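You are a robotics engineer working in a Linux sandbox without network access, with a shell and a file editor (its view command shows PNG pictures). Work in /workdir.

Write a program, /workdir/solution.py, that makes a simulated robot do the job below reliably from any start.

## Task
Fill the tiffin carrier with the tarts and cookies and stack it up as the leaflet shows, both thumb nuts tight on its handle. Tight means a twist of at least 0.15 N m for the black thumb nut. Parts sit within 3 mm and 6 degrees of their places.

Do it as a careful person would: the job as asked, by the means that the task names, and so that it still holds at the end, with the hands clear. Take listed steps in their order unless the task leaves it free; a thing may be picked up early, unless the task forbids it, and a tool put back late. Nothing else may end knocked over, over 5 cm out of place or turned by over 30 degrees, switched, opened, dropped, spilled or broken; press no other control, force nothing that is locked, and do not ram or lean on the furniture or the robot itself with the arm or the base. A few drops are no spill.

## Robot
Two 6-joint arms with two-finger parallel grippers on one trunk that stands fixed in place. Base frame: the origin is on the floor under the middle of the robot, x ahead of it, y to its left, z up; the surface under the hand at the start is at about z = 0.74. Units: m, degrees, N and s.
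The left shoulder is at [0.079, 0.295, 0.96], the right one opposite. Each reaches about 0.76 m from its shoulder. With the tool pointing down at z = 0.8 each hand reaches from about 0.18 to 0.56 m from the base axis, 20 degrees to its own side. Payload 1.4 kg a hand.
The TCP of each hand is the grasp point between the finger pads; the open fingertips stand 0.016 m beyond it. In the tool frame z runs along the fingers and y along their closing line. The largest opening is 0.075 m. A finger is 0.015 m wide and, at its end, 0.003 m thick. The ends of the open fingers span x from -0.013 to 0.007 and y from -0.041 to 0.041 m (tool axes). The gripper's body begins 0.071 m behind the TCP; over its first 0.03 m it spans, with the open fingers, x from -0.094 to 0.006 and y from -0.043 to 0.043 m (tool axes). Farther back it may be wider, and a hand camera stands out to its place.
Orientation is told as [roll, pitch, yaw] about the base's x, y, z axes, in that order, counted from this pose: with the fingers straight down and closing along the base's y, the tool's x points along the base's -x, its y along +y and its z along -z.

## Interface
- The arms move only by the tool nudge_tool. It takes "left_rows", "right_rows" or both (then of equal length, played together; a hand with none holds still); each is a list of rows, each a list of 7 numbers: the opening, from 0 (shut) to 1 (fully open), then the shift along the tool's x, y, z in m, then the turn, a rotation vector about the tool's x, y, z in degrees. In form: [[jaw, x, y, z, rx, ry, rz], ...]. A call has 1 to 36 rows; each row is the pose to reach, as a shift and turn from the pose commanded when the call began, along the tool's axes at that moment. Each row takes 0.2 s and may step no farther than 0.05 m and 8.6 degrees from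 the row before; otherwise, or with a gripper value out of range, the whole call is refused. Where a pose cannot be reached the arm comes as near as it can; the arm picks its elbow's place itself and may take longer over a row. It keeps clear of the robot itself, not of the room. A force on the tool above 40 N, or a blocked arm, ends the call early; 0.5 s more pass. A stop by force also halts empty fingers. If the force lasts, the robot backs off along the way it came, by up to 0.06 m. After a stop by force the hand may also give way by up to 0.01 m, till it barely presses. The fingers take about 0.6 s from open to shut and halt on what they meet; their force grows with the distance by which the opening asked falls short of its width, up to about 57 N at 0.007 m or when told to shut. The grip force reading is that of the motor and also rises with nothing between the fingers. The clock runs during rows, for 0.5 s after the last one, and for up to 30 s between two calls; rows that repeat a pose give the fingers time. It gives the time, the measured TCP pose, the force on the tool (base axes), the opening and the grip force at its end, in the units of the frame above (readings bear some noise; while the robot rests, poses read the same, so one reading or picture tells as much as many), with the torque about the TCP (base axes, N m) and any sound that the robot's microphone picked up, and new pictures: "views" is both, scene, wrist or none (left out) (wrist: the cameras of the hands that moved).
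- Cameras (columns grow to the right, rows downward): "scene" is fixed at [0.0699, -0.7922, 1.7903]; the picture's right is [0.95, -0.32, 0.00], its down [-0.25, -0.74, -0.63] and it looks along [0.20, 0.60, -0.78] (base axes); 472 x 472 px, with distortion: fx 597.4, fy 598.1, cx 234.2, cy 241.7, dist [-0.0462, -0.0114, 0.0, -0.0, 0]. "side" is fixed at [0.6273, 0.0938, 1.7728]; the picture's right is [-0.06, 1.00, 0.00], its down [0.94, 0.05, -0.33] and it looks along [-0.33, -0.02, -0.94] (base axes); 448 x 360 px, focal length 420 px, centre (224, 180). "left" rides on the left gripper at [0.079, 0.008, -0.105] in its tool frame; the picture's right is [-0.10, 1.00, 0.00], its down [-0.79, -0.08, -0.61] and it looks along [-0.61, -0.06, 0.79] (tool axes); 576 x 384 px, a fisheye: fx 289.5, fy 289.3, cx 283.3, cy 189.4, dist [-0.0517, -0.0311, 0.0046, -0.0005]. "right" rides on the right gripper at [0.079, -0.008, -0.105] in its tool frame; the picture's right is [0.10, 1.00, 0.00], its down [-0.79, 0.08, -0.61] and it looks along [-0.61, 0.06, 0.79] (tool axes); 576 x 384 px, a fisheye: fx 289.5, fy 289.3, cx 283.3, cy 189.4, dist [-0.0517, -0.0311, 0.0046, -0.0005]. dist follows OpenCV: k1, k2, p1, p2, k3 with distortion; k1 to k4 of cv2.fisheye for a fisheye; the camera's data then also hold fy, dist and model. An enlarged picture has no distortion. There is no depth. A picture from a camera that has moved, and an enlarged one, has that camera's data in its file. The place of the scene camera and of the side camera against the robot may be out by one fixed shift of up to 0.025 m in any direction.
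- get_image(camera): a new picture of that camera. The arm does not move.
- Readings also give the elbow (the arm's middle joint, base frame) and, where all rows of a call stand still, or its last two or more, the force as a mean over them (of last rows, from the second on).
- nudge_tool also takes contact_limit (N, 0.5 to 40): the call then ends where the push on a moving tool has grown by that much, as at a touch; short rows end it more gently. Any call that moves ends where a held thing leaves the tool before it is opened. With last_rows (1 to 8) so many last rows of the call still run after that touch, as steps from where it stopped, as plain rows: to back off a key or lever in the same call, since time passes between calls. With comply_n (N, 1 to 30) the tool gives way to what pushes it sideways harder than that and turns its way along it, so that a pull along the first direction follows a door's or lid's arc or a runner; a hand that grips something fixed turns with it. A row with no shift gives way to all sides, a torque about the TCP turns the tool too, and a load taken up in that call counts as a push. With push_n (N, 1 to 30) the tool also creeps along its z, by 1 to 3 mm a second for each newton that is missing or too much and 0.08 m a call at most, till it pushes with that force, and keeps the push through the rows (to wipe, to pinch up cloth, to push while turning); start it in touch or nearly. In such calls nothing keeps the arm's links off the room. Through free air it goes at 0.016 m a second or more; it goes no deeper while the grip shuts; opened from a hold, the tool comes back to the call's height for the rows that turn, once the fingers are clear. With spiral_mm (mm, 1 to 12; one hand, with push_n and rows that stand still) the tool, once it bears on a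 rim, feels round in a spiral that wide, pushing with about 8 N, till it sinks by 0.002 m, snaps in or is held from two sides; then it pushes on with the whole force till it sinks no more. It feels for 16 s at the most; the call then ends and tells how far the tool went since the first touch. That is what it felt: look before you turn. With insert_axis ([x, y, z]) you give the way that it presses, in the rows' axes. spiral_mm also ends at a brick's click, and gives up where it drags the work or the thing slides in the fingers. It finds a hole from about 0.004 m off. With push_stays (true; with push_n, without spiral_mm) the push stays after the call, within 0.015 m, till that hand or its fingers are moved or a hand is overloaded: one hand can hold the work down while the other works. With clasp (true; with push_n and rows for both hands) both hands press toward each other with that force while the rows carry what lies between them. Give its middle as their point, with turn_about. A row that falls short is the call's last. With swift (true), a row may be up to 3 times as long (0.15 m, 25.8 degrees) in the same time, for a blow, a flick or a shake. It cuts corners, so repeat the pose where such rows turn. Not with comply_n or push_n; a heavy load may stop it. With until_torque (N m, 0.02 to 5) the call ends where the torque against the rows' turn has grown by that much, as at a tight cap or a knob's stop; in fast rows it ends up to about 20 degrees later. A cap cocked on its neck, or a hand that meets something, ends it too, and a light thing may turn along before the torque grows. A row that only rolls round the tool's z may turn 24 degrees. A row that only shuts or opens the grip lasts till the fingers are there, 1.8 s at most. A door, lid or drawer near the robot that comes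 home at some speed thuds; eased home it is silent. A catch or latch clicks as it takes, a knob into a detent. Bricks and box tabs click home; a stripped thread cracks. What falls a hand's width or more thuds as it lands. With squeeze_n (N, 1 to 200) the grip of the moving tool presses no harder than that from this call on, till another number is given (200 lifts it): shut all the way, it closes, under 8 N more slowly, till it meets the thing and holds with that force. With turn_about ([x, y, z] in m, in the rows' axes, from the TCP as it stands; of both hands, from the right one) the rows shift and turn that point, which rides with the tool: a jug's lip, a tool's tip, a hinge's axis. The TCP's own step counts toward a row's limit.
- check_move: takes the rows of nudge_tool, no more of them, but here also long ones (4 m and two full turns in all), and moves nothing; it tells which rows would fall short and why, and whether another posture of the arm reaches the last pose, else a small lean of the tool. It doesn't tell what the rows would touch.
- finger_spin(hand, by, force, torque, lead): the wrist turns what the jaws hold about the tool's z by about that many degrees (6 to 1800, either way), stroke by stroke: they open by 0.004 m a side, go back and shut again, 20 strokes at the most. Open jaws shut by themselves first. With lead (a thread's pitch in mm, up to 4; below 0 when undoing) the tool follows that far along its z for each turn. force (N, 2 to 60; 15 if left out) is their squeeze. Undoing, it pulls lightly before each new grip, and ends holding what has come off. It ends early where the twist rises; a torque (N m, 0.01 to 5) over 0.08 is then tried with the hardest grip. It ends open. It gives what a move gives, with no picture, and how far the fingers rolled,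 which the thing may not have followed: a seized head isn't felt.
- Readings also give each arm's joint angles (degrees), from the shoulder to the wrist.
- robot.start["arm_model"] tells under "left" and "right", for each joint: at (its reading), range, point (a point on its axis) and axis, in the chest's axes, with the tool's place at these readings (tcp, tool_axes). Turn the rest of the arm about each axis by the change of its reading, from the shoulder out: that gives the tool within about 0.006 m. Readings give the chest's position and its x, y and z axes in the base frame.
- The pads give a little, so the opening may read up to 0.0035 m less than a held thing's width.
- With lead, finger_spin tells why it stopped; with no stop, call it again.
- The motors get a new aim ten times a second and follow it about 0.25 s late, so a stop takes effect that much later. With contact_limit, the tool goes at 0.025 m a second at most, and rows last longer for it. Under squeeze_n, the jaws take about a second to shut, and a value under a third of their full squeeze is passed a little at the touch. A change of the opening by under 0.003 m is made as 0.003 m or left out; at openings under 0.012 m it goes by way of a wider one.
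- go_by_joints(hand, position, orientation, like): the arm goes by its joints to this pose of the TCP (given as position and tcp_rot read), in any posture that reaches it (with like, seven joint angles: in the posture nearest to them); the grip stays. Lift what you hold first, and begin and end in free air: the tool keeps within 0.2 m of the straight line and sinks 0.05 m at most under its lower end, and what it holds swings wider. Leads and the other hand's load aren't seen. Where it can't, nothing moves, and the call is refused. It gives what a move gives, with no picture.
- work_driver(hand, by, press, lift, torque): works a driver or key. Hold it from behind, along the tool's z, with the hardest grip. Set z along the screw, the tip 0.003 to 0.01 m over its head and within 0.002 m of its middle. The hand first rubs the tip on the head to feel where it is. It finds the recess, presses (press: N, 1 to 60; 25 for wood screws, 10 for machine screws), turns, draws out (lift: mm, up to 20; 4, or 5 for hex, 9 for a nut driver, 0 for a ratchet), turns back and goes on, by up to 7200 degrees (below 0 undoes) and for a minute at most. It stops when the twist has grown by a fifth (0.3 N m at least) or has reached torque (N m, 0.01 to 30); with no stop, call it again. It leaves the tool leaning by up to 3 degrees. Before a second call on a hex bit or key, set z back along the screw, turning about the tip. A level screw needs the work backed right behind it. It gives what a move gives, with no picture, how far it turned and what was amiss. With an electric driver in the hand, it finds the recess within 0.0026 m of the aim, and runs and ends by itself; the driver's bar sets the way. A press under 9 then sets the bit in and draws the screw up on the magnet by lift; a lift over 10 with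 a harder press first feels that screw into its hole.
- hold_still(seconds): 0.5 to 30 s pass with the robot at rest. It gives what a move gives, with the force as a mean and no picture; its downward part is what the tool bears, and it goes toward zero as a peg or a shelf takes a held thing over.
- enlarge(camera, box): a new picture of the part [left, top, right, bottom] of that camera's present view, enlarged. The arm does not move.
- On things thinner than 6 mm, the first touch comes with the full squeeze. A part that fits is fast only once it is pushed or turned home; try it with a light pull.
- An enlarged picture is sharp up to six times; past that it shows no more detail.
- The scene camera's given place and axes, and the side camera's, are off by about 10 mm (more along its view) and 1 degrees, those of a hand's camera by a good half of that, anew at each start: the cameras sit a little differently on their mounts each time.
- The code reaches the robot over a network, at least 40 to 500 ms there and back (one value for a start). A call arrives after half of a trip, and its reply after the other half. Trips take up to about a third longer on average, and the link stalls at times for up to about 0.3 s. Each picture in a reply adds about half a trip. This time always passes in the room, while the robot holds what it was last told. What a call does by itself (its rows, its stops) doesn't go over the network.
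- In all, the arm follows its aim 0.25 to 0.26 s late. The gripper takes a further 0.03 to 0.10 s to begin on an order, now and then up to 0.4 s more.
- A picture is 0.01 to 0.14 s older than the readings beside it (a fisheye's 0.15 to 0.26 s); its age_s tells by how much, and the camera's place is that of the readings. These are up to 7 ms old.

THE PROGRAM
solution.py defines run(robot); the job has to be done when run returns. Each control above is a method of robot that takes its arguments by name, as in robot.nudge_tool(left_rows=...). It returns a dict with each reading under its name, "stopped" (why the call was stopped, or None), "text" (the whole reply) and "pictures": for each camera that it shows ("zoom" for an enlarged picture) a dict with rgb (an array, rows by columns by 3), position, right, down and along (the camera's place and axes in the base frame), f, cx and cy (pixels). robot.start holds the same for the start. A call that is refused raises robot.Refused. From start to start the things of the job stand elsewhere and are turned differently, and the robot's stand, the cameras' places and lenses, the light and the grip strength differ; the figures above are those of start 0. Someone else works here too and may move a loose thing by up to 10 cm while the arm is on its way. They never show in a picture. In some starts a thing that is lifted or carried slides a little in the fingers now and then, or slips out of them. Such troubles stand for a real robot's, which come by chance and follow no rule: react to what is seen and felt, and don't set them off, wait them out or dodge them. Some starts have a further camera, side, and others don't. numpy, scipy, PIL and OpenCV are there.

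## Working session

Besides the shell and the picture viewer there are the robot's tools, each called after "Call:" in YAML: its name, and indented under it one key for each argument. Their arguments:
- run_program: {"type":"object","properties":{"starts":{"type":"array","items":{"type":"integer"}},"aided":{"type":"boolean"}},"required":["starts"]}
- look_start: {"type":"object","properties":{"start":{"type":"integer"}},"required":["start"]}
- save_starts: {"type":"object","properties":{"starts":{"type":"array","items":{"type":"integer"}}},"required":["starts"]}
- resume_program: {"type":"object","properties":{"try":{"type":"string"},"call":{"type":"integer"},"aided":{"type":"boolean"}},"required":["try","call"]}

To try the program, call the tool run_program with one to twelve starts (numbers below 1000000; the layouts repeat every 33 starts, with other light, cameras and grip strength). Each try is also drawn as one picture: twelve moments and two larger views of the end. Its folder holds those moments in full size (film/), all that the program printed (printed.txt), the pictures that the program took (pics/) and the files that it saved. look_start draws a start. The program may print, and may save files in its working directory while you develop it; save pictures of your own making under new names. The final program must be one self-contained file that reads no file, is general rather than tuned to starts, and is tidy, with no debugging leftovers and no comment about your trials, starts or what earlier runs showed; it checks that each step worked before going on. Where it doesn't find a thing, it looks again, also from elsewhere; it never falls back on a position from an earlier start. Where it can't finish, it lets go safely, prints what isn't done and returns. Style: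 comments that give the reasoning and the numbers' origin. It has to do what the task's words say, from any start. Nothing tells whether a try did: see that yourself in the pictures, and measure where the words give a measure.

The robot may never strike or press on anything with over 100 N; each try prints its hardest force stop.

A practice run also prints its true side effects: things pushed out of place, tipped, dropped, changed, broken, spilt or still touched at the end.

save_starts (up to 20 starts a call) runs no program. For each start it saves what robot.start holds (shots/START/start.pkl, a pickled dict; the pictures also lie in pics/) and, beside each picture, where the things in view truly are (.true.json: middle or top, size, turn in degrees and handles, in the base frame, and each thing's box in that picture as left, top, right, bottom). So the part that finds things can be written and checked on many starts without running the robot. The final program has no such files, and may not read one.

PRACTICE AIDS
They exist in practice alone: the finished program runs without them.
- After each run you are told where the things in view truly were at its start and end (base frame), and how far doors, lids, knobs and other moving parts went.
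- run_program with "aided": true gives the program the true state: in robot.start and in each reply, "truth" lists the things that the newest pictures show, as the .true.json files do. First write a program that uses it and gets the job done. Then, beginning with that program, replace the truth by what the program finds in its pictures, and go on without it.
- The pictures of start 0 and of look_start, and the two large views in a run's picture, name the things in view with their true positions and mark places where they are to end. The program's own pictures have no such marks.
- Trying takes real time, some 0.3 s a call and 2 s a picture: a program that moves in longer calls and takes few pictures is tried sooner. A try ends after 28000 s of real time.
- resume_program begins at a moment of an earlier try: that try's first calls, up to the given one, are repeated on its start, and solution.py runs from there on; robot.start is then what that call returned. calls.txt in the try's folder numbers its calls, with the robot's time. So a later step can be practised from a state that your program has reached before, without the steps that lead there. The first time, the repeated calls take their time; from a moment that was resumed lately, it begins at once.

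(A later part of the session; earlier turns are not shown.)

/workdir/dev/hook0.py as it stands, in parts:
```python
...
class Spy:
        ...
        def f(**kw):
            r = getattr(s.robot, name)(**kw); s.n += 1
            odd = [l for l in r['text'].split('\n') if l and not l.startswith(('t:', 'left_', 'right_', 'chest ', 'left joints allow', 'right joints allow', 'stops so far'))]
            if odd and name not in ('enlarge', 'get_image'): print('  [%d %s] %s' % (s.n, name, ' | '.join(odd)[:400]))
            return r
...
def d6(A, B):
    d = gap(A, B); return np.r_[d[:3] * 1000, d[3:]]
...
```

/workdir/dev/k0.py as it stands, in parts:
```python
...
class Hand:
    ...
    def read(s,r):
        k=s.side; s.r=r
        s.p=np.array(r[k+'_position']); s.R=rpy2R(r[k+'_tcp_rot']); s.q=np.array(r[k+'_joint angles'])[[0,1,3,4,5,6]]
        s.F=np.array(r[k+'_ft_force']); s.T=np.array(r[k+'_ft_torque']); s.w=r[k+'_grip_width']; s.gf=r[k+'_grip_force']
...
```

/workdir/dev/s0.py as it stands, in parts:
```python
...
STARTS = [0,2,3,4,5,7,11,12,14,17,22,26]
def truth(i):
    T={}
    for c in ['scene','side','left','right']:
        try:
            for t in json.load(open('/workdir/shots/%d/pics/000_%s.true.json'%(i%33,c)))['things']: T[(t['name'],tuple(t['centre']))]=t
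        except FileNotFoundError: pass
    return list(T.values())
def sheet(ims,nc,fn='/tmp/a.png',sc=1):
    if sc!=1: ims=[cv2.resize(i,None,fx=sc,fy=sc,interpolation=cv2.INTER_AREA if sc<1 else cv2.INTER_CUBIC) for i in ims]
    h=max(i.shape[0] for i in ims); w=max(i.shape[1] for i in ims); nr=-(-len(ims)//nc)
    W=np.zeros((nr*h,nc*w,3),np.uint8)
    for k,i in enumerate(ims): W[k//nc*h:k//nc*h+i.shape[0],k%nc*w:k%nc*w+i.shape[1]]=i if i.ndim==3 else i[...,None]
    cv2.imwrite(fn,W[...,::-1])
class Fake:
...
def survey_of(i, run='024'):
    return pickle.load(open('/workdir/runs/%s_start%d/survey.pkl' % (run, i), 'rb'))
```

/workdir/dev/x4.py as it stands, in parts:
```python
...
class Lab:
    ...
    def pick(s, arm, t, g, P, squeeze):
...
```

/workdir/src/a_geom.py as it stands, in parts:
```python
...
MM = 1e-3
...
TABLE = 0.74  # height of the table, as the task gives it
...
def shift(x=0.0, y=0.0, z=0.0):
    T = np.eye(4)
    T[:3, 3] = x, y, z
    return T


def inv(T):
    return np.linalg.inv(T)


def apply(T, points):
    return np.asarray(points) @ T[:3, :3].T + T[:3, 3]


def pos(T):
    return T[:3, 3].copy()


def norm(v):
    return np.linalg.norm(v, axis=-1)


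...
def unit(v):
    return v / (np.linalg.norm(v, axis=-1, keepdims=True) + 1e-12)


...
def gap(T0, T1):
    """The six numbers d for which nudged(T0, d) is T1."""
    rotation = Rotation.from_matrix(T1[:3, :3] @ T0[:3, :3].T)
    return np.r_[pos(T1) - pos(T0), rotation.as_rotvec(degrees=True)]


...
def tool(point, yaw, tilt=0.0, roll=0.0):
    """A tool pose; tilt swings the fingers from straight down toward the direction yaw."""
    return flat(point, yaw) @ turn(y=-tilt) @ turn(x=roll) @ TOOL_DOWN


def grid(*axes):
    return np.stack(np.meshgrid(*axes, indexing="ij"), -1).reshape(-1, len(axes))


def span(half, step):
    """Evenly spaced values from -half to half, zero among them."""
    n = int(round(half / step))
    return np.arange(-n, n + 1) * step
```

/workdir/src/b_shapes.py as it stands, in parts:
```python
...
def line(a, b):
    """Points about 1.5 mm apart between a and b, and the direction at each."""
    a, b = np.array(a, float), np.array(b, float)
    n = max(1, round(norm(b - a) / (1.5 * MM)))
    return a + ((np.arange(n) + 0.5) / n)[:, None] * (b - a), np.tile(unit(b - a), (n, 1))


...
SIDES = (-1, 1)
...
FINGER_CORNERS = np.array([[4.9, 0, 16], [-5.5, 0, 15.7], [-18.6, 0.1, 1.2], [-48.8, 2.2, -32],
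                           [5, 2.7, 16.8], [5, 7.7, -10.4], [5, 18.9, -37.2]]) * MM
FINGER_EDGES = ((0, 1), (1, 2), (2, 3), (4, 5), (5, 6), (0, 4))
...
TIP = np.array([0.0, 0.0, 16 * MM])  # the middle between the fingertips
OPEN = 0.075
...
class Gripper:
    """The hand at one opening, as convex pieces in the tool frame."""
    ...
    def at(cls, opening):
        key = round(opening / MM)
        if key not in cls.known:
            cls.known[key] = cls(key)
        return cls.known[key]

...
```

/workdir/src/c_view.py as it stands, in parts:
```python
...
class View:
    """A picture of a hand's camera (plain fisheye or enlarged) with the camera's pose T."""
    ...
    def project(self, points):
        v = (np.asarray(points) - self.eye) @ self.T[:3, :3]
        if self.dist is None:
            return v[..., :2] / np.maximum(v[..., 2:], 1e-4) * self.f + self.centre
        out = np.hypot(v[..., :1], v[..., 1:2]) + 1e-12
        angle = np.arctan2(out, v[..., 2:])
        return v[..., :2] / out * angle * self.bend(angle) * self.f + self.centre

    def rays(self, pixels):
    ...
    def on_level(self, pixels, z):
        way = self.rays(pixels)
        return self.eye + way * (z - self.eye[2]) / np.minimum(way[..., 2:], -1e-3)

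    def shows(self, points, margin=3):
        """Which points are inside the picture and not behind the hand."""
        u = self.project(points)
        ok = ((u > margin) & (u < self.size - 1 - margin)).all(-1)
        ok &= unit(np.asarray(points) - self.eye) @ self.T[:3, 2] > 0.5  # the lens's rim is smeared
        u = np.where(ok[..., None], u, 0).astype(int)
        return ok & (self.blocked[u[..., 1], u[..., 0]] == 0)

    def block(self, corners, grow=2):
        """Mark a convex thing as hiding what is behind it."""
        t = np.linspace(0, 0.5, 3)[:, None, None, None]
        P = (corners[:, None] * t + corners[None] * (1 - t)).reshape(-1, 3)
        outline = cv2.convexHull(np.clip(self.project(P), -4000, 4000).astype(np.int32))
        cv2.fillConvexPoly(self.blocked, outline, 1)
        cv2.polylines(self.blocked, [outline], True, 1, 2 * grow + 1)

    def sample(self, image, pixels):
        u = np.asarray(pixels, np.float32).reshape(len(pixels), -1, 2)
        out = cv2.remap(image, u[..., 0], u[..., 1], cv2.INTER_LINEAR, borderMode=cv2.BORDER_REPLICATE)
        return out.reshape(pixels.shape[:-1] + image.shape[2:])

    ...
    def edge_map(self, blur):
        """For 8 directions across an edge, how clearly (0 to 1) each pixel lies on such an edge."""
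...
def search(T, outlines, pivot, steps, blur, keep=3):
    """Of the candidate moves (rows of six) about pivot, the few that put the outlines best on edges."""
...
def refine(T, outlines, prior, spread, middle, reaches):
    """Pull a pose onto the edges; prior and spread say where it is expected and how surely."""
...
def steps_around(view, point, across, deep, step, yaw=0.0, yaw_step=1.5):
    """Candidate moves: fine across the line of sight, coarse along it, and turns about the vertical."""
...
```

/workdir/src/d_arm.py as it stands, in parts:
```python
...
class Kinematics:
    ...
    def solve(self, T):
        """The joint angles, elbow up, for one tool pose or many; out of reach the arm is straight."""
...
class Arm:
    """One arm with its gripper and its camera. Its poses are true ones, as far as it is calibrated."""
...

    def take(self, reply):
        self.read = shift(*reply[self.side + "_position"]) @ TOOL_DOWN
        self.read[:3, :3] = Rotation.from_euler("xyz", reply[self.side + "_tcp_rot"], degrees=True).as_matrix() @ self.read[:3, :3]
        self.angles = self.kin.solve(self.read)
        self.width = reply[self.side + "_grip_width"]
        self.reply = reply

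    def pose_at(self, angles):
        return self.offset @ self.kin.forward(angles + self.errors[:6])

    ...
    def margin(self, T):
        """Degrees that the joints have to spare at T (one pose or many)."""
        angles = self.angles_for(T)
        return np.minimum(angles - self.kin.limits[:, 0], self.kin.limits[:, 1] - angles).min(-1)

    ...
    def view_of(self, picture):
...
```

View /tmp/a.png

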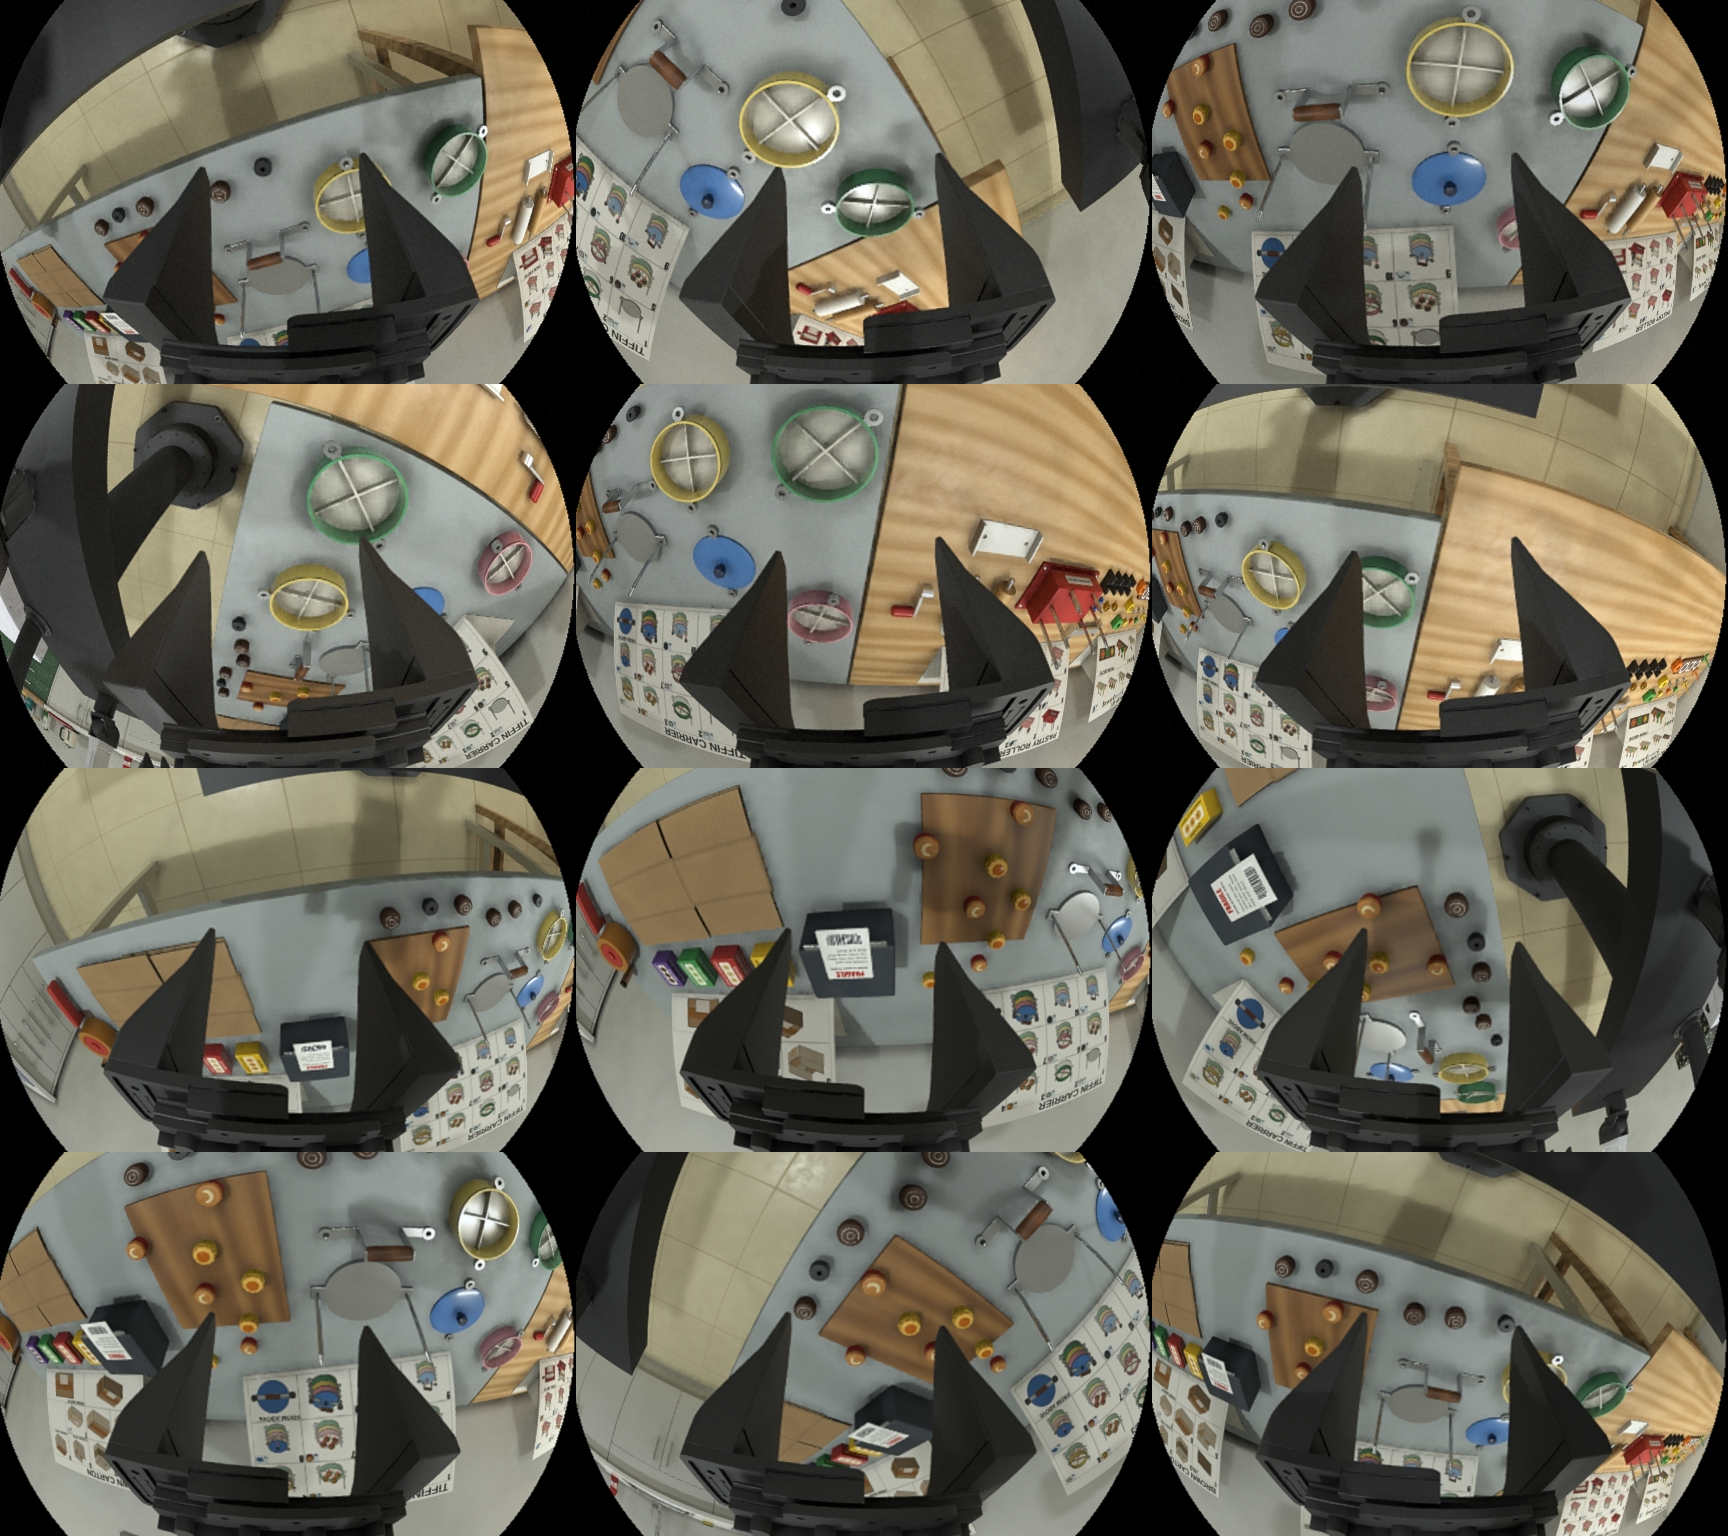

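```bash
cd /workdir; python - <<'EOF'
import re
s=open('src/d_arm.py').read()
s=s.replace('''    def take(self, reply):''','''    def find_mount(self, pictures):
        """The camera sits up to a centimetre off its told place; the fingers' outline in its pictures tells how."""
        sides = [FINGER_CORNERS * [1, s, 1] + [0, s * self.width / 2, 0] for s in SIDES]
        lines = [line(corners[a], corners[b]) for corners in sides for a, b in FINGER_EDGES]
        outline = tuple(np.concatenate(part) for part in zip(*lines))
        seen = [(View(picture, self.told_mount), outline) for picture in pictures]
        eye, still = pos(self.told_mount), np.eye(4)
        steps = steps_around(seen[0][0], TIP, 15 * MM, 15 * MM, MM)
        spread = np.array([5 * MM] * 3 + [0.35] * 3)
        tries = [refine(shift(*d[:3]), seen, still, spread, eye, (2, 2, 1.4, 1, 1, 0.7, 0.7))
                 for d in search(still, seen, eye, steps, 0.7 * MM)]
        self.mount = inv(max(tries, key=lambda t: t[1])[0]) @ self.told_mount

    def take(self, reply):''')
open('src/d_arm.py','w').write(s)
EOF
cat > /tmp/t.py <<'EOF'
exec(open('/workdir/dev/s0.py').read())
for i in STARTS:
    st, S = survey_of(i)
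    for side in ('left','right'):
        a = Arm(Fake(st), side); P=[p for s,_,p in S if s==side]; t=time.time()
        out=[]
        for pp in (P, P[:3], P[3:]):
            a.find_mount(pp); out.append(a.mount)
        tip=[apply(inv(m),TIP)*1000 for m in out]
        print(i, side, d6(a.told_mount,out[0]), 'tip diff', tip[1]-tip[2], '%.1f'%(time.time()-t))
EOF
python /tmp/t.py
```

```text
0 left [-2.81  0.38  5.12 -0.11  0.25  0.  ] tip diff [ 0.01 -0.   -0.01] 0.9
0 right [-1.29  5.49  3.05 -0.5  -0.1   0.15] tip diff [-0.   -0.03  0.  ] 0.8
2 left [ 2.2  -2.3  -5.55 -0.02 -0.11  0.23] tip diff [ 0.02 -0.03  0.02] 0.9
2 right [-0.6  -1.59  9.11 -0.16  0.2  -0.23] tip diff [-0.    0.02  0.11] 0.9
3 left [-2.17  1.43  5.26  0.17 -0.29  0.27] tip diff [-0.01 -0.03  0.01] 0.9
3 right [ 3.55 -3.59  3.92 -0.11 -0.22 -0.18] tip diff [ 0.02 -0.04 -0.02] 0.9
4 left [-2.06  3.26  2.89  0.06  0.23 -0.32] tip diff [ 0.01 -0.03  0.05] 0.9
4 right [ 1.16  0.1   3.61  0.38 -0.2  -0.37] tip diff [-0.03  0.03 -0.01] 0.9
5 left [ 8.87  0.18 -5.31  0.16 -0.12 -0.06] tip diff [-0.03  0.08 -0.17] 0.9
5 right [-4.44  4.09  4.99  0.01  0.01  0.33] tip diff [-0.06  0.03 -0.05] 0.8
7 left [-7.31 -4.58  7.31  0.09  0.15  0.25] tip diff [ 0.   -0.04  0.06] 0.9
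7 right [-1.58  8.78  3.01  0.02  0.05  0.04] tip diff [-0.05 -0.04  0.1 ] 0.9
11 left [-6.3  -3.13 11.33  0.12 -0.14  0.13] tip diff [-0.02  0.   -0.02] 0.9
11 right [-7.23 -6.14  6.45  0.57 -0.02 -0.29] tip diff [ 0.   -0.06  0.04] 0.9
12 left [-0.33 -4.33 -1.39  0.43 -0.15 -0.46] tip diff [-0.    0.    0.04] 0.9
12 right [-0.31 -0.39  2.79  0.17  0.14 -0.11] tip diff [ 0.01 -0.    0.01] 0.9
14 left [0.9  2.08 6.02 0.11 0.42 0.32] tip diff [-0.03 -0.01 -0.04] 0.9
14 right [-1.25 -0.36  0.75  0.08  0.05 -0.46] tip diff [-0.02 -0.04 -0.04] 0.9
17 left [ 2.03  1.51 -2.57  0.37  0.14 -0.4 ] tip diff [ 0.01 -0.02  0.02] 0.9
17 right [-1.85  1.89  9.05 -0.07 -0.29 -0.06] tip diff [-0.01  0.01 -0.09] 0.8
22 left [-5.47 -4.82  4.64  0.06  0.06  0.18] tip diff [ 0.01 -0.   -0.03] 0.8
22 right [ 0.32  2.2  -0.01  0.63  0.27 -0.35] tip diff [-0.   -0.11  0.1 ] 0.8
26 left [-2.55 -5.34  1.99 -0.38 -0.48  0.07] tip diff [ 0.01  0.01 -0.01] 0.8
26 right [-14.02   0.9   10.64  -0.09  -0.17  -0.03] tip diff [-0.04  0.04  0.05] 0.9
```

```bash
cd /workdir; cat > src/f_find.py <<'EOF'
# ---------------------------------------------------------------------------------------------
# Finding the parts. Nearly all of them are upright drums, so each picture is laid on a grid over
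# the table and searched for their outlines: the far half of the top rim and the near half of the foot.
# ---------------------------------------------------------------------------------------------
CELL = 2 * MM
GRID_X, GRID_Y = np.arange(0.10, 0.86, CELL), np.arange(-0.56, 0.66, CELL)  # a little more than the hands reach
GROUND = grid(GRID_X, GRID_Y).reshape(len(GRID_X), len(GRID_Y), 2)
# Radius, and the heights of the foot and of the rim (mm). A pastry may stand on the table or on the board.
DRUMS = {"tier": [(55, 30, 30)], "disc": [(56, 2, 6)], "small": [(14, 2, 14), (14, 10, 22), (11.6, 6, 16)]}


def ground(height):
    return np.dstack([GROUND, np.full(GROUND.shape[:2], TABLE + height)])


def cell_of(points):
    cells = np.round((np.asarray(points)[..., :2] - GROUND[0, 0]) / CELL).astype(int)
    return tuple(np.moveaxis(np.clip(cells, 0, np.array(GROUND.shape[:2]) - 1), -1, 0))


def sees_well(view, points):
    """Shown, and from no more than 55 degrees off the vertical."""
    return view.shows(points) & (unit(view.eye - points)[..., 2] > 0.57)


def ground_edges(view, height):
    """For 8 directions across an edge, how clearly each cell lies on one at this height; and where that is seen."""
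    points = ground(height)
    pixels, seen = view.project(points), sees_well(view, points)
    per_x, per_y = (d[seen] for d in np.gradient(pixels, axis=(0, 1)))
    column, row = np.round(pixels[seen]).astype(int).T
    maps, edges = view.edge_map(1.0), np.zeros((8, *seen.shape), np.float32)
    for k in range(8):
        tangent = per_y * math.cos(k * np.pi / 8) - per_x * math.sin(k * np.pi / 8)
        edges[k][seen] = maps[np.round(np.arctan2(tangent[:, 0], -tangent[:, 1]) * 8 / np.pi).astype(int) % 8, row, column]
    return edges, seen.astype(np.float32)


def drum_scores(view):
    """For each family of drums and each cell: how much of such an outline shows there, and how much could."""
    levels = {z: ground_edges(view, z * MM) for z in {z for drums in DRUMS.values() for drum in drums for z in drum[1:]}}
    scores = {}
    for family, drums in DRUMS.items():
        found = []
        for radius, foot, rim in drums:
            count = 16 if family == "small" else 48
            total = seen = 0
            for a in np.arange(count) * 2 * np.pi / count:
                out = np.array([math.cos(a), math.sin(a)])
                far, k = (GROUND - view.eye[:2]) @ out > 0, round(a * 8 / np.pi) % 8
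                slide = tuple(np.round(-out * radius * MM / CELL).astype(int))
                total += np.where(far, np.roll(levels[rim][0][k], slide, (0, 1)), np.roll(levels[foot][0][k], slide, (0, 1))) / count
                seen += np.roll(levels[rim][1], slide, (0, 1)) / count
            found.append(total)
        scores[family] = np.max(found, 0), seen
    return scores


def peaks(score, apart, least):
    """The places and heights of a map's summits, the highest first."""
    score, found = score.copy(), []
    while score.max() > least and len(found) < 60:
        i, j = np.unravel_index(score.argmax(), score.shape)
        found.append((GROUND[i, j], score[i, j]))
        cv2.circle(score, (int(j), int(i)), round(apart / CELL), 0, -1)
    return found
EOF
cat > /tmp/t.py <<'EOF'
exec(open('/workdir/dev/s0.py').read())
st, S = survey_of(3)
arms={s:Arm(Fake(st), s) for s in ('left','right')}
for s,a in arms.items(): a.find_mount([p for q,_,p in S if q==s])
ims=[]
for k in (2,4,7,9):
    s,_,p=S[k]; v=arms[s].view_of(p); t=time.time(); sc=drum_scores(v); print(time.time()-t)
    im=v.sample(v.rgb, v.project(ground(.01)))*sees_well(v,ground(.01))[...,None]; im=np.ascontiguousarray(im.astype(np.uint8))
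    for fam,col,r in (('small',(255,0,255),14),('tier',(0,255,0),56),('disc',(0,255,255),56)):
        tot,seen=sc[fam]
        for xy,h in peaks(tot/np.maximum(seen,.8),r*1.6*MM,.3):
            i,j=cell_of(xy); cv2.circle(im,(int(j),int(i)),r//2+2,col,1); cv2.putText(im,'%d'%(h*100),(int(j)+r//2,int(i)),0,.35,col,1)
    ims.append(im)
sheet(ims,2,sc=1.3)
EOF
python /tmp/t.py
```

```text
0.5664272308349609
0.5644729137420654
0.5465688705444336
0.5696732997894287
```

View /tmp/a.png

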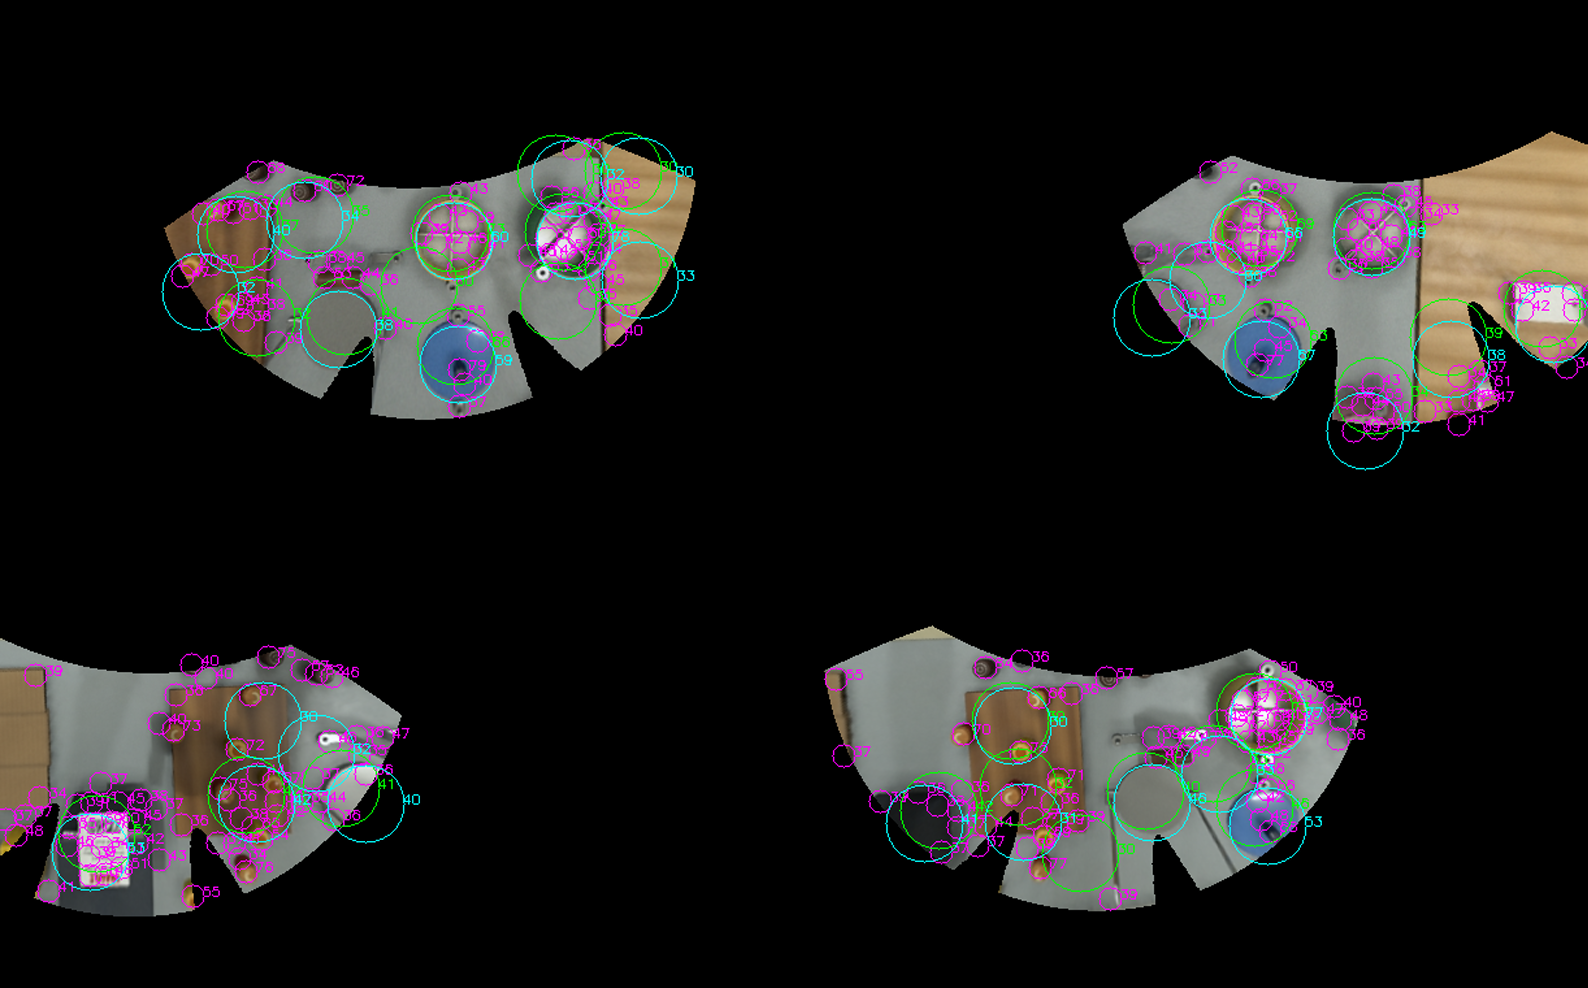

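```bash
cd /workdir; cat >> src/f_find.py <<'EOF'


# How far the joints' readings (degrees) and the tool's place are off as a rule; the wrist is the worst.
ERROR_SPREAD = np.array([1.0, 1.0, 1.0, 3.5, 2.5, 2.5, 4 * MM, 4 * MM, 4 * MM])


def camera_motion(view):
    """How the camera moves (six numbers) with each of its arm's nine errors, these in units of their spread."""
    arm, errors, columns = view.arm, view.arm.errors, []
    for change in np.diag(ERROR_SPREAD) / 100:
        arm.set_errors(errors + change)
        columns.append(gap(view.T, arm.pose_at(view.angles) @ arm.mount) * 100)
    arm.set_errors(errors)
    return np.array(columns).T


def set_errors(arms, views, errors):
    for arm, own in zip(arms, errors.reshape(-1, 9)):
        arm.set_errors(own * ERROR_SPREAD)
    for view in views:
        view.T = view.arm.pose_at(view.angles) @ view.arm.mount


def landmarks(view):
    """Rows of pixel, height and kind for the drums that this one view shows beyond doubt."""
    scores, rows = drum_scores(view), []
    small, tier, disc = (total / np.maximum(seen, 0.85) for total, seen in (scores[f] for f in ("small", "tier", "disc")))
    for xy, _ in peaks(np.maximum(tier, disc), 80 * MM, 0.5):
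        is_tier = tier[cell_of(xy)] > disc[cell_of(xy)]
        rows.append((*xy, TABLE + (30 if is_tier else 4) * MM, 1))
        small[norm(GROUND - xy) < 85 * MM] = 0
    rows += [(*xy, TABLE + 11 * MM, 0) for xy, _ in peaks(small, 24 * MM, 0.6)]
    rows = np.array(rows).reshape(-1, 4)
    return np.c_[view.project(rows[:, :3]), rows[:, 2:]]


def align_views(arms, views):
    """Find the arms' errors as those with which all views put the landmarks in the same places."""
    marks = [landmarks(view) for view in views]
    owner = np.concatenate([np.full(len(m), k) for k, m in enumerate(marks)])
    kind = np.concatenate(marks)[:, 3]
    pairs = (owner[:, None] != owner) & (kind[:, None] == kind)
    side = np.array([arms.index(views[k].arm) for k in owner])

    def places():
        points, motions = [], []
        for view, m in zip(views, marks):
            P, way, motion = view.on_level(m[:, :2], m[:, 2:3]), view.rays(m[:, :2]), camera_motion(view).T
            d = motion[:, :3] + np.cross(np.radians(motion[:, 3:]), (P - view.eye)[:, None])
            d = d[..., :2] - d[..., 2:] * (way[:, :2] / way[:, 2:])[:, None]  # back along the ray to its level
            points.append(P[:, :2])
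            motions.append(np.kron(np.eye(2)[arms.index(view.arm)], d.transpose(0, 2, 1)))
        return np.concatenate(points), np.concatenate(motions)

    def anneal(P, J, base, errors, allowed, widths):
        """Near landmarks are taken for the same one, ever more strictly, and drawn together."""
        for width in widths:
            now = P + J @ (errors - base)
            near = np.exp(-0.5 * (norm(now[:, None] - now) / width) ** 2) * allowed
            i, j = np.nonzero(near > 0.02)
            weight = np.sqrt(near[i, j] / (near.sum(1)[i] + 1))[:, None] / (0.5 * width + MM)
            A, b = ((J[i] - J[j]) * weight[..., None]).reshape(-1, 18), ((now[j] - now[i]) * weight).ravel()
            errors = errors + np.linalg.solve(A.T @ A + np.eye(18), A.T @ b - errors)
        return near.sum() - errors @ errors / 2, errors

    errors, (P, J) = np.zeros(18), places()
    for k in range(2):
        starts = [errors + np.kron(np.eye(2)[k], [0, 0, 0, a, b, 0, 0, 0, 0]) for a in span(1.5, 0.75) for b in span(1.5, 1.5)]
        own = pairs & (side[:, None] == k) & (side == k)
        errors[9 * k:9 * k + 9] = max((anneal(P, J, 0, e, own, np.geomspace(18, 5, 10) * MM) for e in starts),
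                                      key=lambda found: found[0])[1][9 * k:9 * k + 9]
    for widths in (np.geomspace(14, 5, 10), np.full(5, 4.0)):
        set_errors(arms, views, errors)
        matches, errors = anneal(*places(), errors, errors, pairs, widths * MM)
    set_errors(arms, views, errors)
    return matches
EOF
cat >> dev/s0.py <<'EOF'
def loaded(i, run='024'):
    st, S = survey_of(i, run)
    arms=[Arm(Fake(st), s) for s in ('left','right')]
    for a in arms: a.find_mount([p for q,_,p in S if q==a.side])
    return arms, [arms[s=='right'].view_of(p) for s,_,p in S]
def mosaic(views, h=0.0):
    P=ground(h); st=np.array([np.where(sees_well(v,P)[...,None], v.sample(v.rgb, v.project(P)).astype(np.float32), np.nan) for v in views])
    import warnings
    with warnings.catch_warnings():
        warnings.simplefilter('ignore'); return np.ascontiguousarray(np.nan_to_num(np.nanmedian(st,0)).astype(np.uint8))
EOF
cat > /tmp/t.py <<'EOF'
exec(open('/workdir/dev/s0.py').read())
ims=[]
for i in STARTS:
    arms,views=loaded(i); t=time.time(); m=align_views(arms,views)
    print(i,'%.0f %.1fs'%(m,time.time()-t),*[a.errors*np.r_[[1]*6,[1000]*3] for a in arms])
    im=mosaic(views,.012)
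    for t in truth(i):
        a,b=cell_of(t['centre']); cv2.circle(im,(int(b),int(a)),1,(255,0,255),-1)
    cv2.putText(im,str(i),(5,20),0,.7,(255,255,255)); ims.append(im)
    pickle.dump([(a.errors,a.mount) for a in arms],open('/tmp/cal%d.pkl'%i,'wb'))
sheet(ims,3)
EOF
python /tmp/t.py
```

```text
0 218 7.5s [ 0.05 -0.2  -0.71 -2.31  0.51  0.43  0.52 -3.63 -0.41] [ 0.39  0.19 -1.36  1.92  0.45  0.17 -0.52  3.63  1.01]
2 135 7.4s [-0.29  0.4  -1.49 -3.26 -2.85  1.97  0.69 -4.73 -0.13] [ 0.08  0.8  -0.39  0.76  0.43 -2.64 -0.69  4.73  2.15]
3 128 7.6s [-1.42  1.94 -0.53  3.65  0.03  1.87  1.53  4.48  3.64] [-0.07  0.88 -0.54 -0.32  0.82  1.61 -1.53 -4.48  3.39]
4 189 7.9s [-0.22  0.83 -0.79  1.58  0.2  -1.8   1.66  0.79  2.57] [ 0.24  0.6  -0.56  1.28 -0.83  3.87 -1.66 -0.79  2.99]
5 133 7.8s [ 0.29 -0.71 -0.21  3.29  1.45  0.63  1.02 -6.47  2.77] [ 0.89  0.26 -0.95 -2.4   2.12  0.25 -1.02  6.47  0.19]
7 151 7.5s [-0.13 -0.39 -0.52 -1.95 -1.66  1.15 -2.3  -4.22  1.05] [-0.65  1.59 -0.73 -0.51 -1.55 -1.23  2.3   4.22  1.78]
11 155 7.7s [ 0.17 -0.06 -0.73 -2.7   0.74  0.62  0.45 -3.14  2.56] [ 0.09 -0.47 -0.8   1.37 -1.65 -1.74 -0.45  3.14  5.67]
12 231 7.8s [ 0.41  0.73 -0.86  0.73  0.16 -0.24  0.16  7.95  5.37] [ 0.22  0.97 -0.83  5.62 -0.95  0.78 -0.16 -7.95  4.8 ]
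14 148 7.0s [-0.46  0.57 -0.52 -0.84 -0.32 -0.56  0.49  1.38 -1.94] [-0.16 -0.31 -1.33  4.49 -2.26 -2.26 -0.49 -1.38  3.8 ]
17 141 6.9s [ 0.52  0.38 -0.05 -2.47  0.77  0.05 -1.26 -3.94 -8.14] [-0.01  0.67 -0.71 -1.76  0.65  1.73  1.26  3.94  7.04]
22 143 7.0s [ 0.11 -0.85 -0.2   1.86 -1.72 -2.6   1.41 -0.39  0.05] [ 0.52 -0.1  -0.28 -0.4   2.79 -0.16 -1.41  0.39  0.95]
26 192 7.2s [ 0.27  0.36 -0.5  -3.77  1.24  0.59  0.16 -2.09 -0.08] [ 0.42 -0.2  -0.77  0.98 -1.71 -0.21 -0.16  2.09  1.75]
```

View /tmp/a.png

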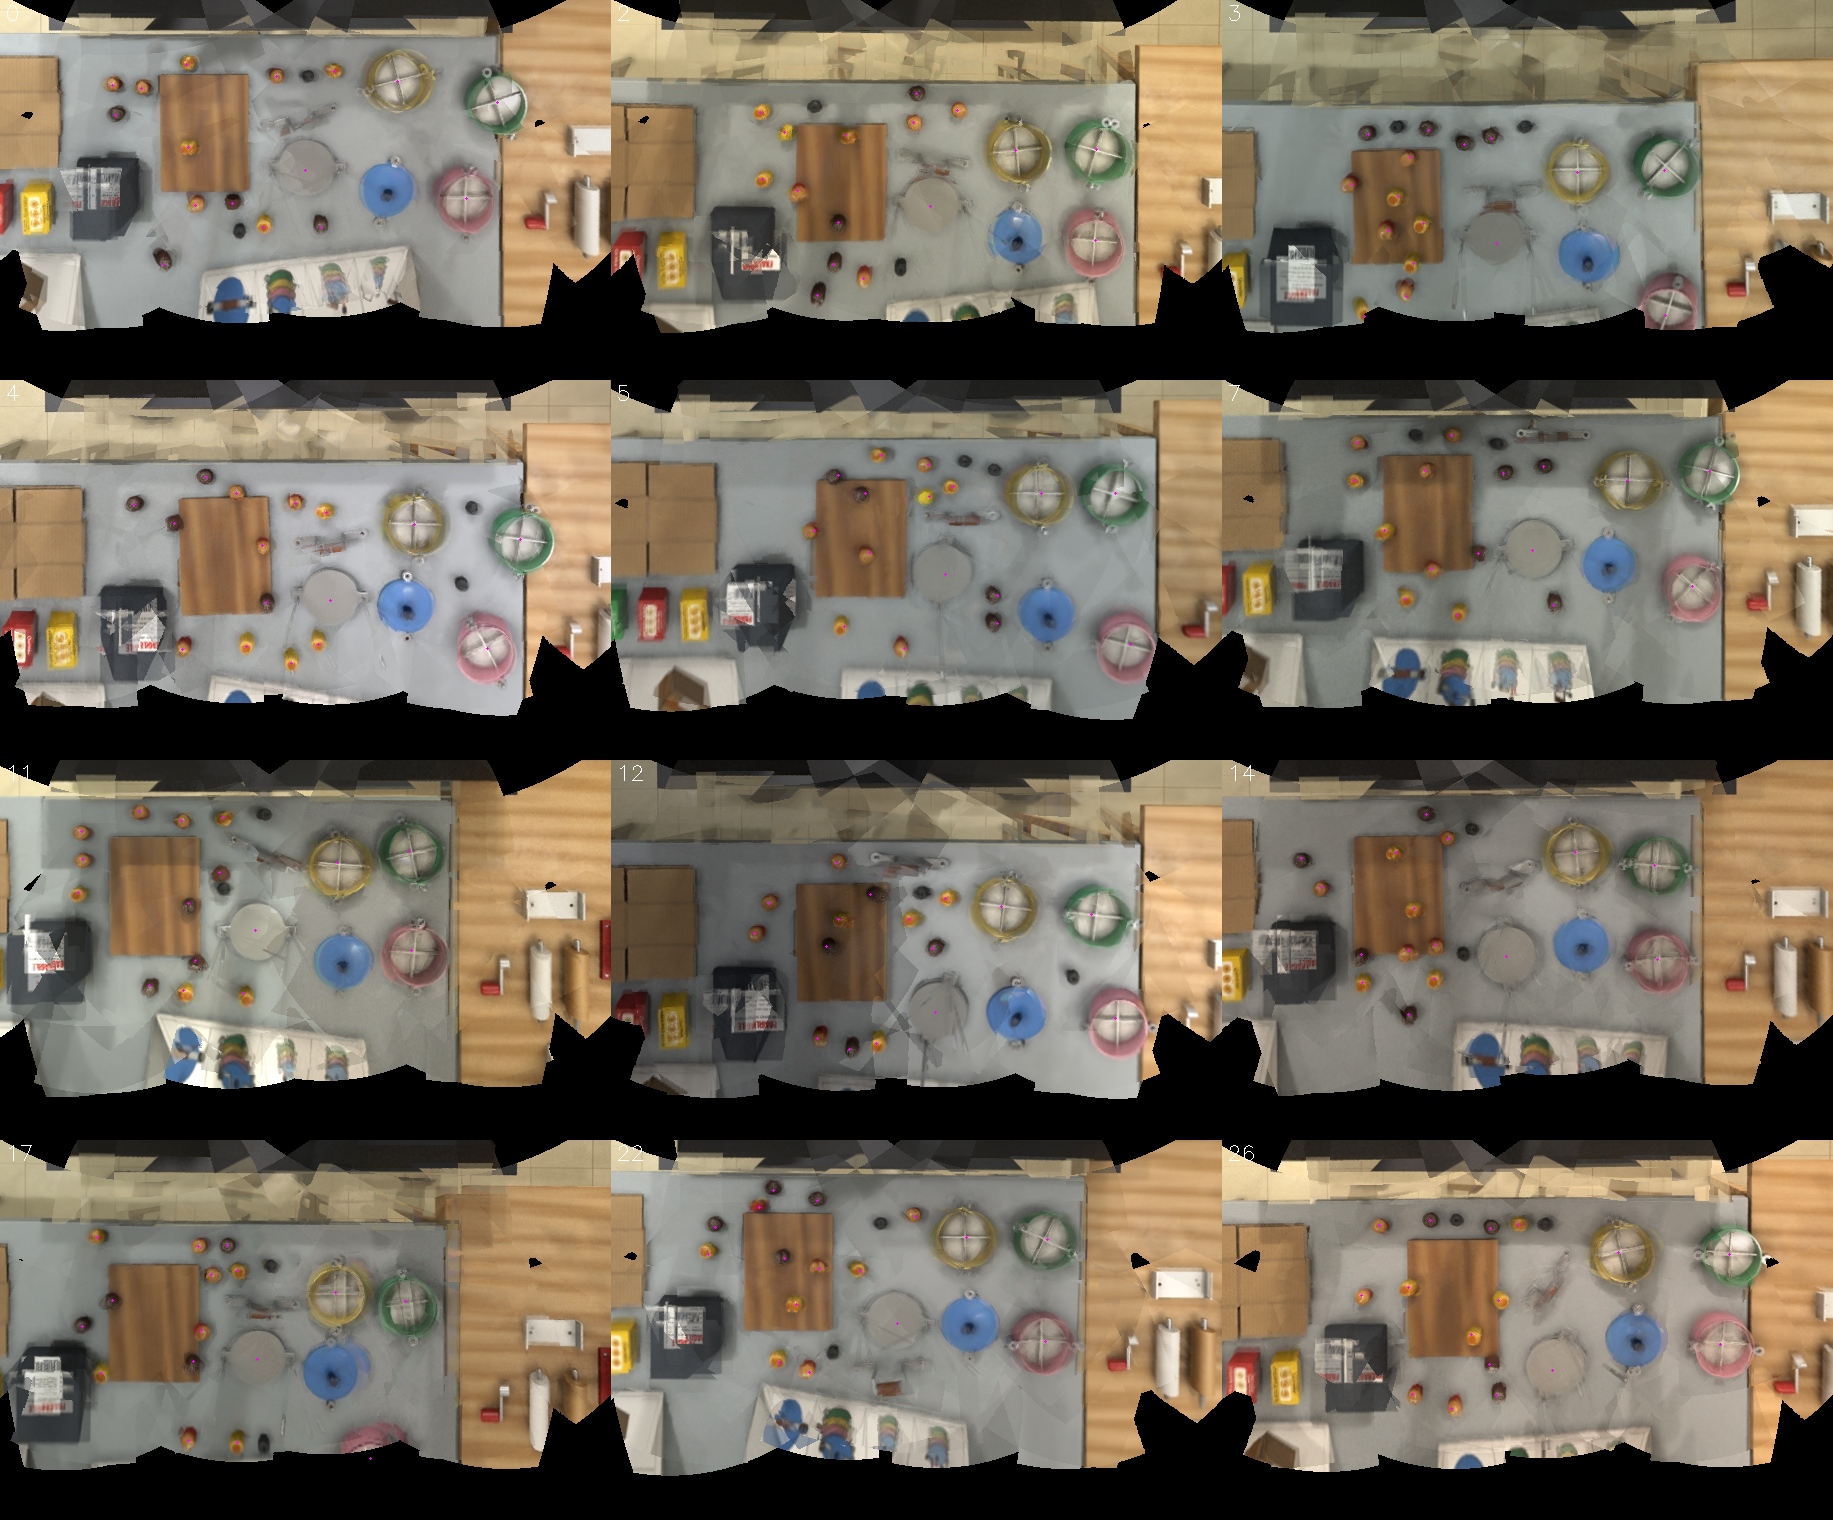

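```bash
cd /workdir; cat > /tmp/t.py <<'EOF'
exec(open('/workdir/dev/s0.py').read())
arms,views=loaded(0); st,S=survey_of(0)
def cover(arm,T,P):
    v=arm.lens; v.T=T@arm.told_mount
    if not hasattr(v,'done'):
        for piece in Gripper.at(OPEN).seen: v.block(apply(T,piece))
        v.done=1
    ok=np.ones(len(P),bool)
    for d in ([.02,0,0],[-.02,0,0],[0,.02,0],[0,-.02,0]): ok&=sees_well(v,P+d)
    return ok*np.clip(1.5-norm(P-v.eye)/.5,0,1)
P=grid(np.arange(.17,.81,.02),np.arange(-.46,.61,.02),[.75])
C={}
for arm,k in zip(arms,(1,-1)):
    for x,y,z,yaw,tilt in grid([.24,.32,.40,.48],[0,.1,.2,.3,.4],[.96,1.02],[-60,-30,0,30,60],[0,15,30]):
        T=tool([x,y*k,z],yaw*k,tilt)
        if arm.margin(T)>7: C[arm.side,x,y*k,z,yaw*k,tilt]=cover(arm,T,P)
own={'left':P[:,1]>-.12,'right':P[:,1]<.22}
def val(sel):
    tot=sum(C[k] for k in sel); v=(1-np.exp(-tot/.9)).sum()
    for s in own: v+=.6*(1-np.exp(-sum((C[k] for k in sel if k[0]==s),0*tot)/.7))[own[s]].sum()
    return v
sel=[]
for it in range(12*4):
    s=('left','right')[it%2]
    if len(sel)==12: sel.pop(0)
    sel.append(max((k for k in C if k[0]==s),key=lambda k:val(sel+[k])))
for k in sorted(sel): print(k[0],np.array(k[1:]))
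n=sum((C[k]>0)*1 for k in sel).reshape(32,-1)
for r in n[::2]: print(''.join(map(str,np.minimum(r,9))))
EOF
python /tmp/t.py
```

```text
left [0.24 0.2  0.96 0.   0.  ]
left [0.24 0.3  0.96 0.   0.  ]
left [  0.4    0.4    0.96 -60.     0.  ]
left [  0.48   0.1    0.96 -60.    15.  ]
left [ 0.48  0.3   1.02  0.   15.  ]
left [ 0.48  0.4   0.96 60.   15.  ]
right [ 0.24 -0.1   0.96 -0.    0.  ]
right [ 0.4  -0.3   0.96 60.    0.  ]
right [ 0.4  -0.2   1.02 30.   15.  ]
right [  0.4   -0.1    0.96 -30.     0.  ]
right [  0.48  -0.2    0.96 -60.    15.  ]
right [ 0.48 -0.    1.02 30.   30.  ]
002111112211222223444554333355544433222211221112221111
233333323332333335555566644555555544444433332222223332
333333334333333444555666666555555554444333332222333333
333333344333344444566665555445555554444333333223333333
333333344433334544555555455344443444554444333223333333
333333444443223355556664443334433454433344222333333332
333334444433244566655675555424445655433333222333333322
223444443233333447777676654545666664433333113333332223
111133333333444556666666555566666666644433223344332332
223333333323335676665666544567665666664343433333333322
333333333443335567755566654566666666554434433333333333
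333333334443333444456555555545555433433223333333333333
233333444444333454455545555544444453332233333333333333
222333224455443333434444554444443444322233333333222333
222222222444533322333354344433233433322333332333222222
112222223444422222222233333322212333322333322223322221
```

```bash
cd /workdir; ls runs/012_start0/ | tr '\n' ' ' | head -c 1500; ls runs/012_start0/pics | head -5; ls runs/012_start0/o_*pick.jpg | wc -l; cat > /tmp/t.py <<'EOF'
exec(open('/workdir/dev/s0.py').read())
import glob
fs=sorted(glob.glob('runs/012_start0/pics/*zoom*.png')); print(len(fs))
picks=[int(f.split('o_')[1][:3]) for f in sorted(glob.glob('runs/012_start0/o_*pick.jpg'))]; print(picks); print([f.split('/')[-1] for f in fs[:12]])
EOF
python /tmp/t.py
```

```text
calls.txt film film.png o_003_pick.jpg o_010_over.jpg o_016_in.jpg o_021_after.jpg o_023_pick.jpg o_035_over.jpg o_042_low.jpg o_049_after.jpg o_051_pick.jpg o_061_over.jpg o_069_low.jpg o_073_after.jpg o_075_pick.jpg o_081_over.jpg o_086_over.jpg o_092_in.jpg o_097_after.jpg o_099_pick.jpg o_106_over.jpg o_112_in.jpg o_117_after.jpg o_119_pick.jpg o_125_over.jpg o_129_in.jpg o_134_after.jpg o_137_pick.jpg o_144_over.jpg o_150_in.jpg o_155_after.jpg pics printed.txt s_green.pkl s_handle.pkl solution.py 000_left.json
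000_left.png
000_right.json
000_right.png
000_scene.json
7
29
[3, 23, 51, 75, 99, 119, 137]
['005_zoom.png', '015_zoom.png', '023_zoom.png', '030_zoom.png', '033_zoom.png', '050_zoom.png', '059_zoom.png', '068_zoom.png', '071_zoom.png', '084_zoom.png', '094_zoom.png', '098_zoom.png']
```

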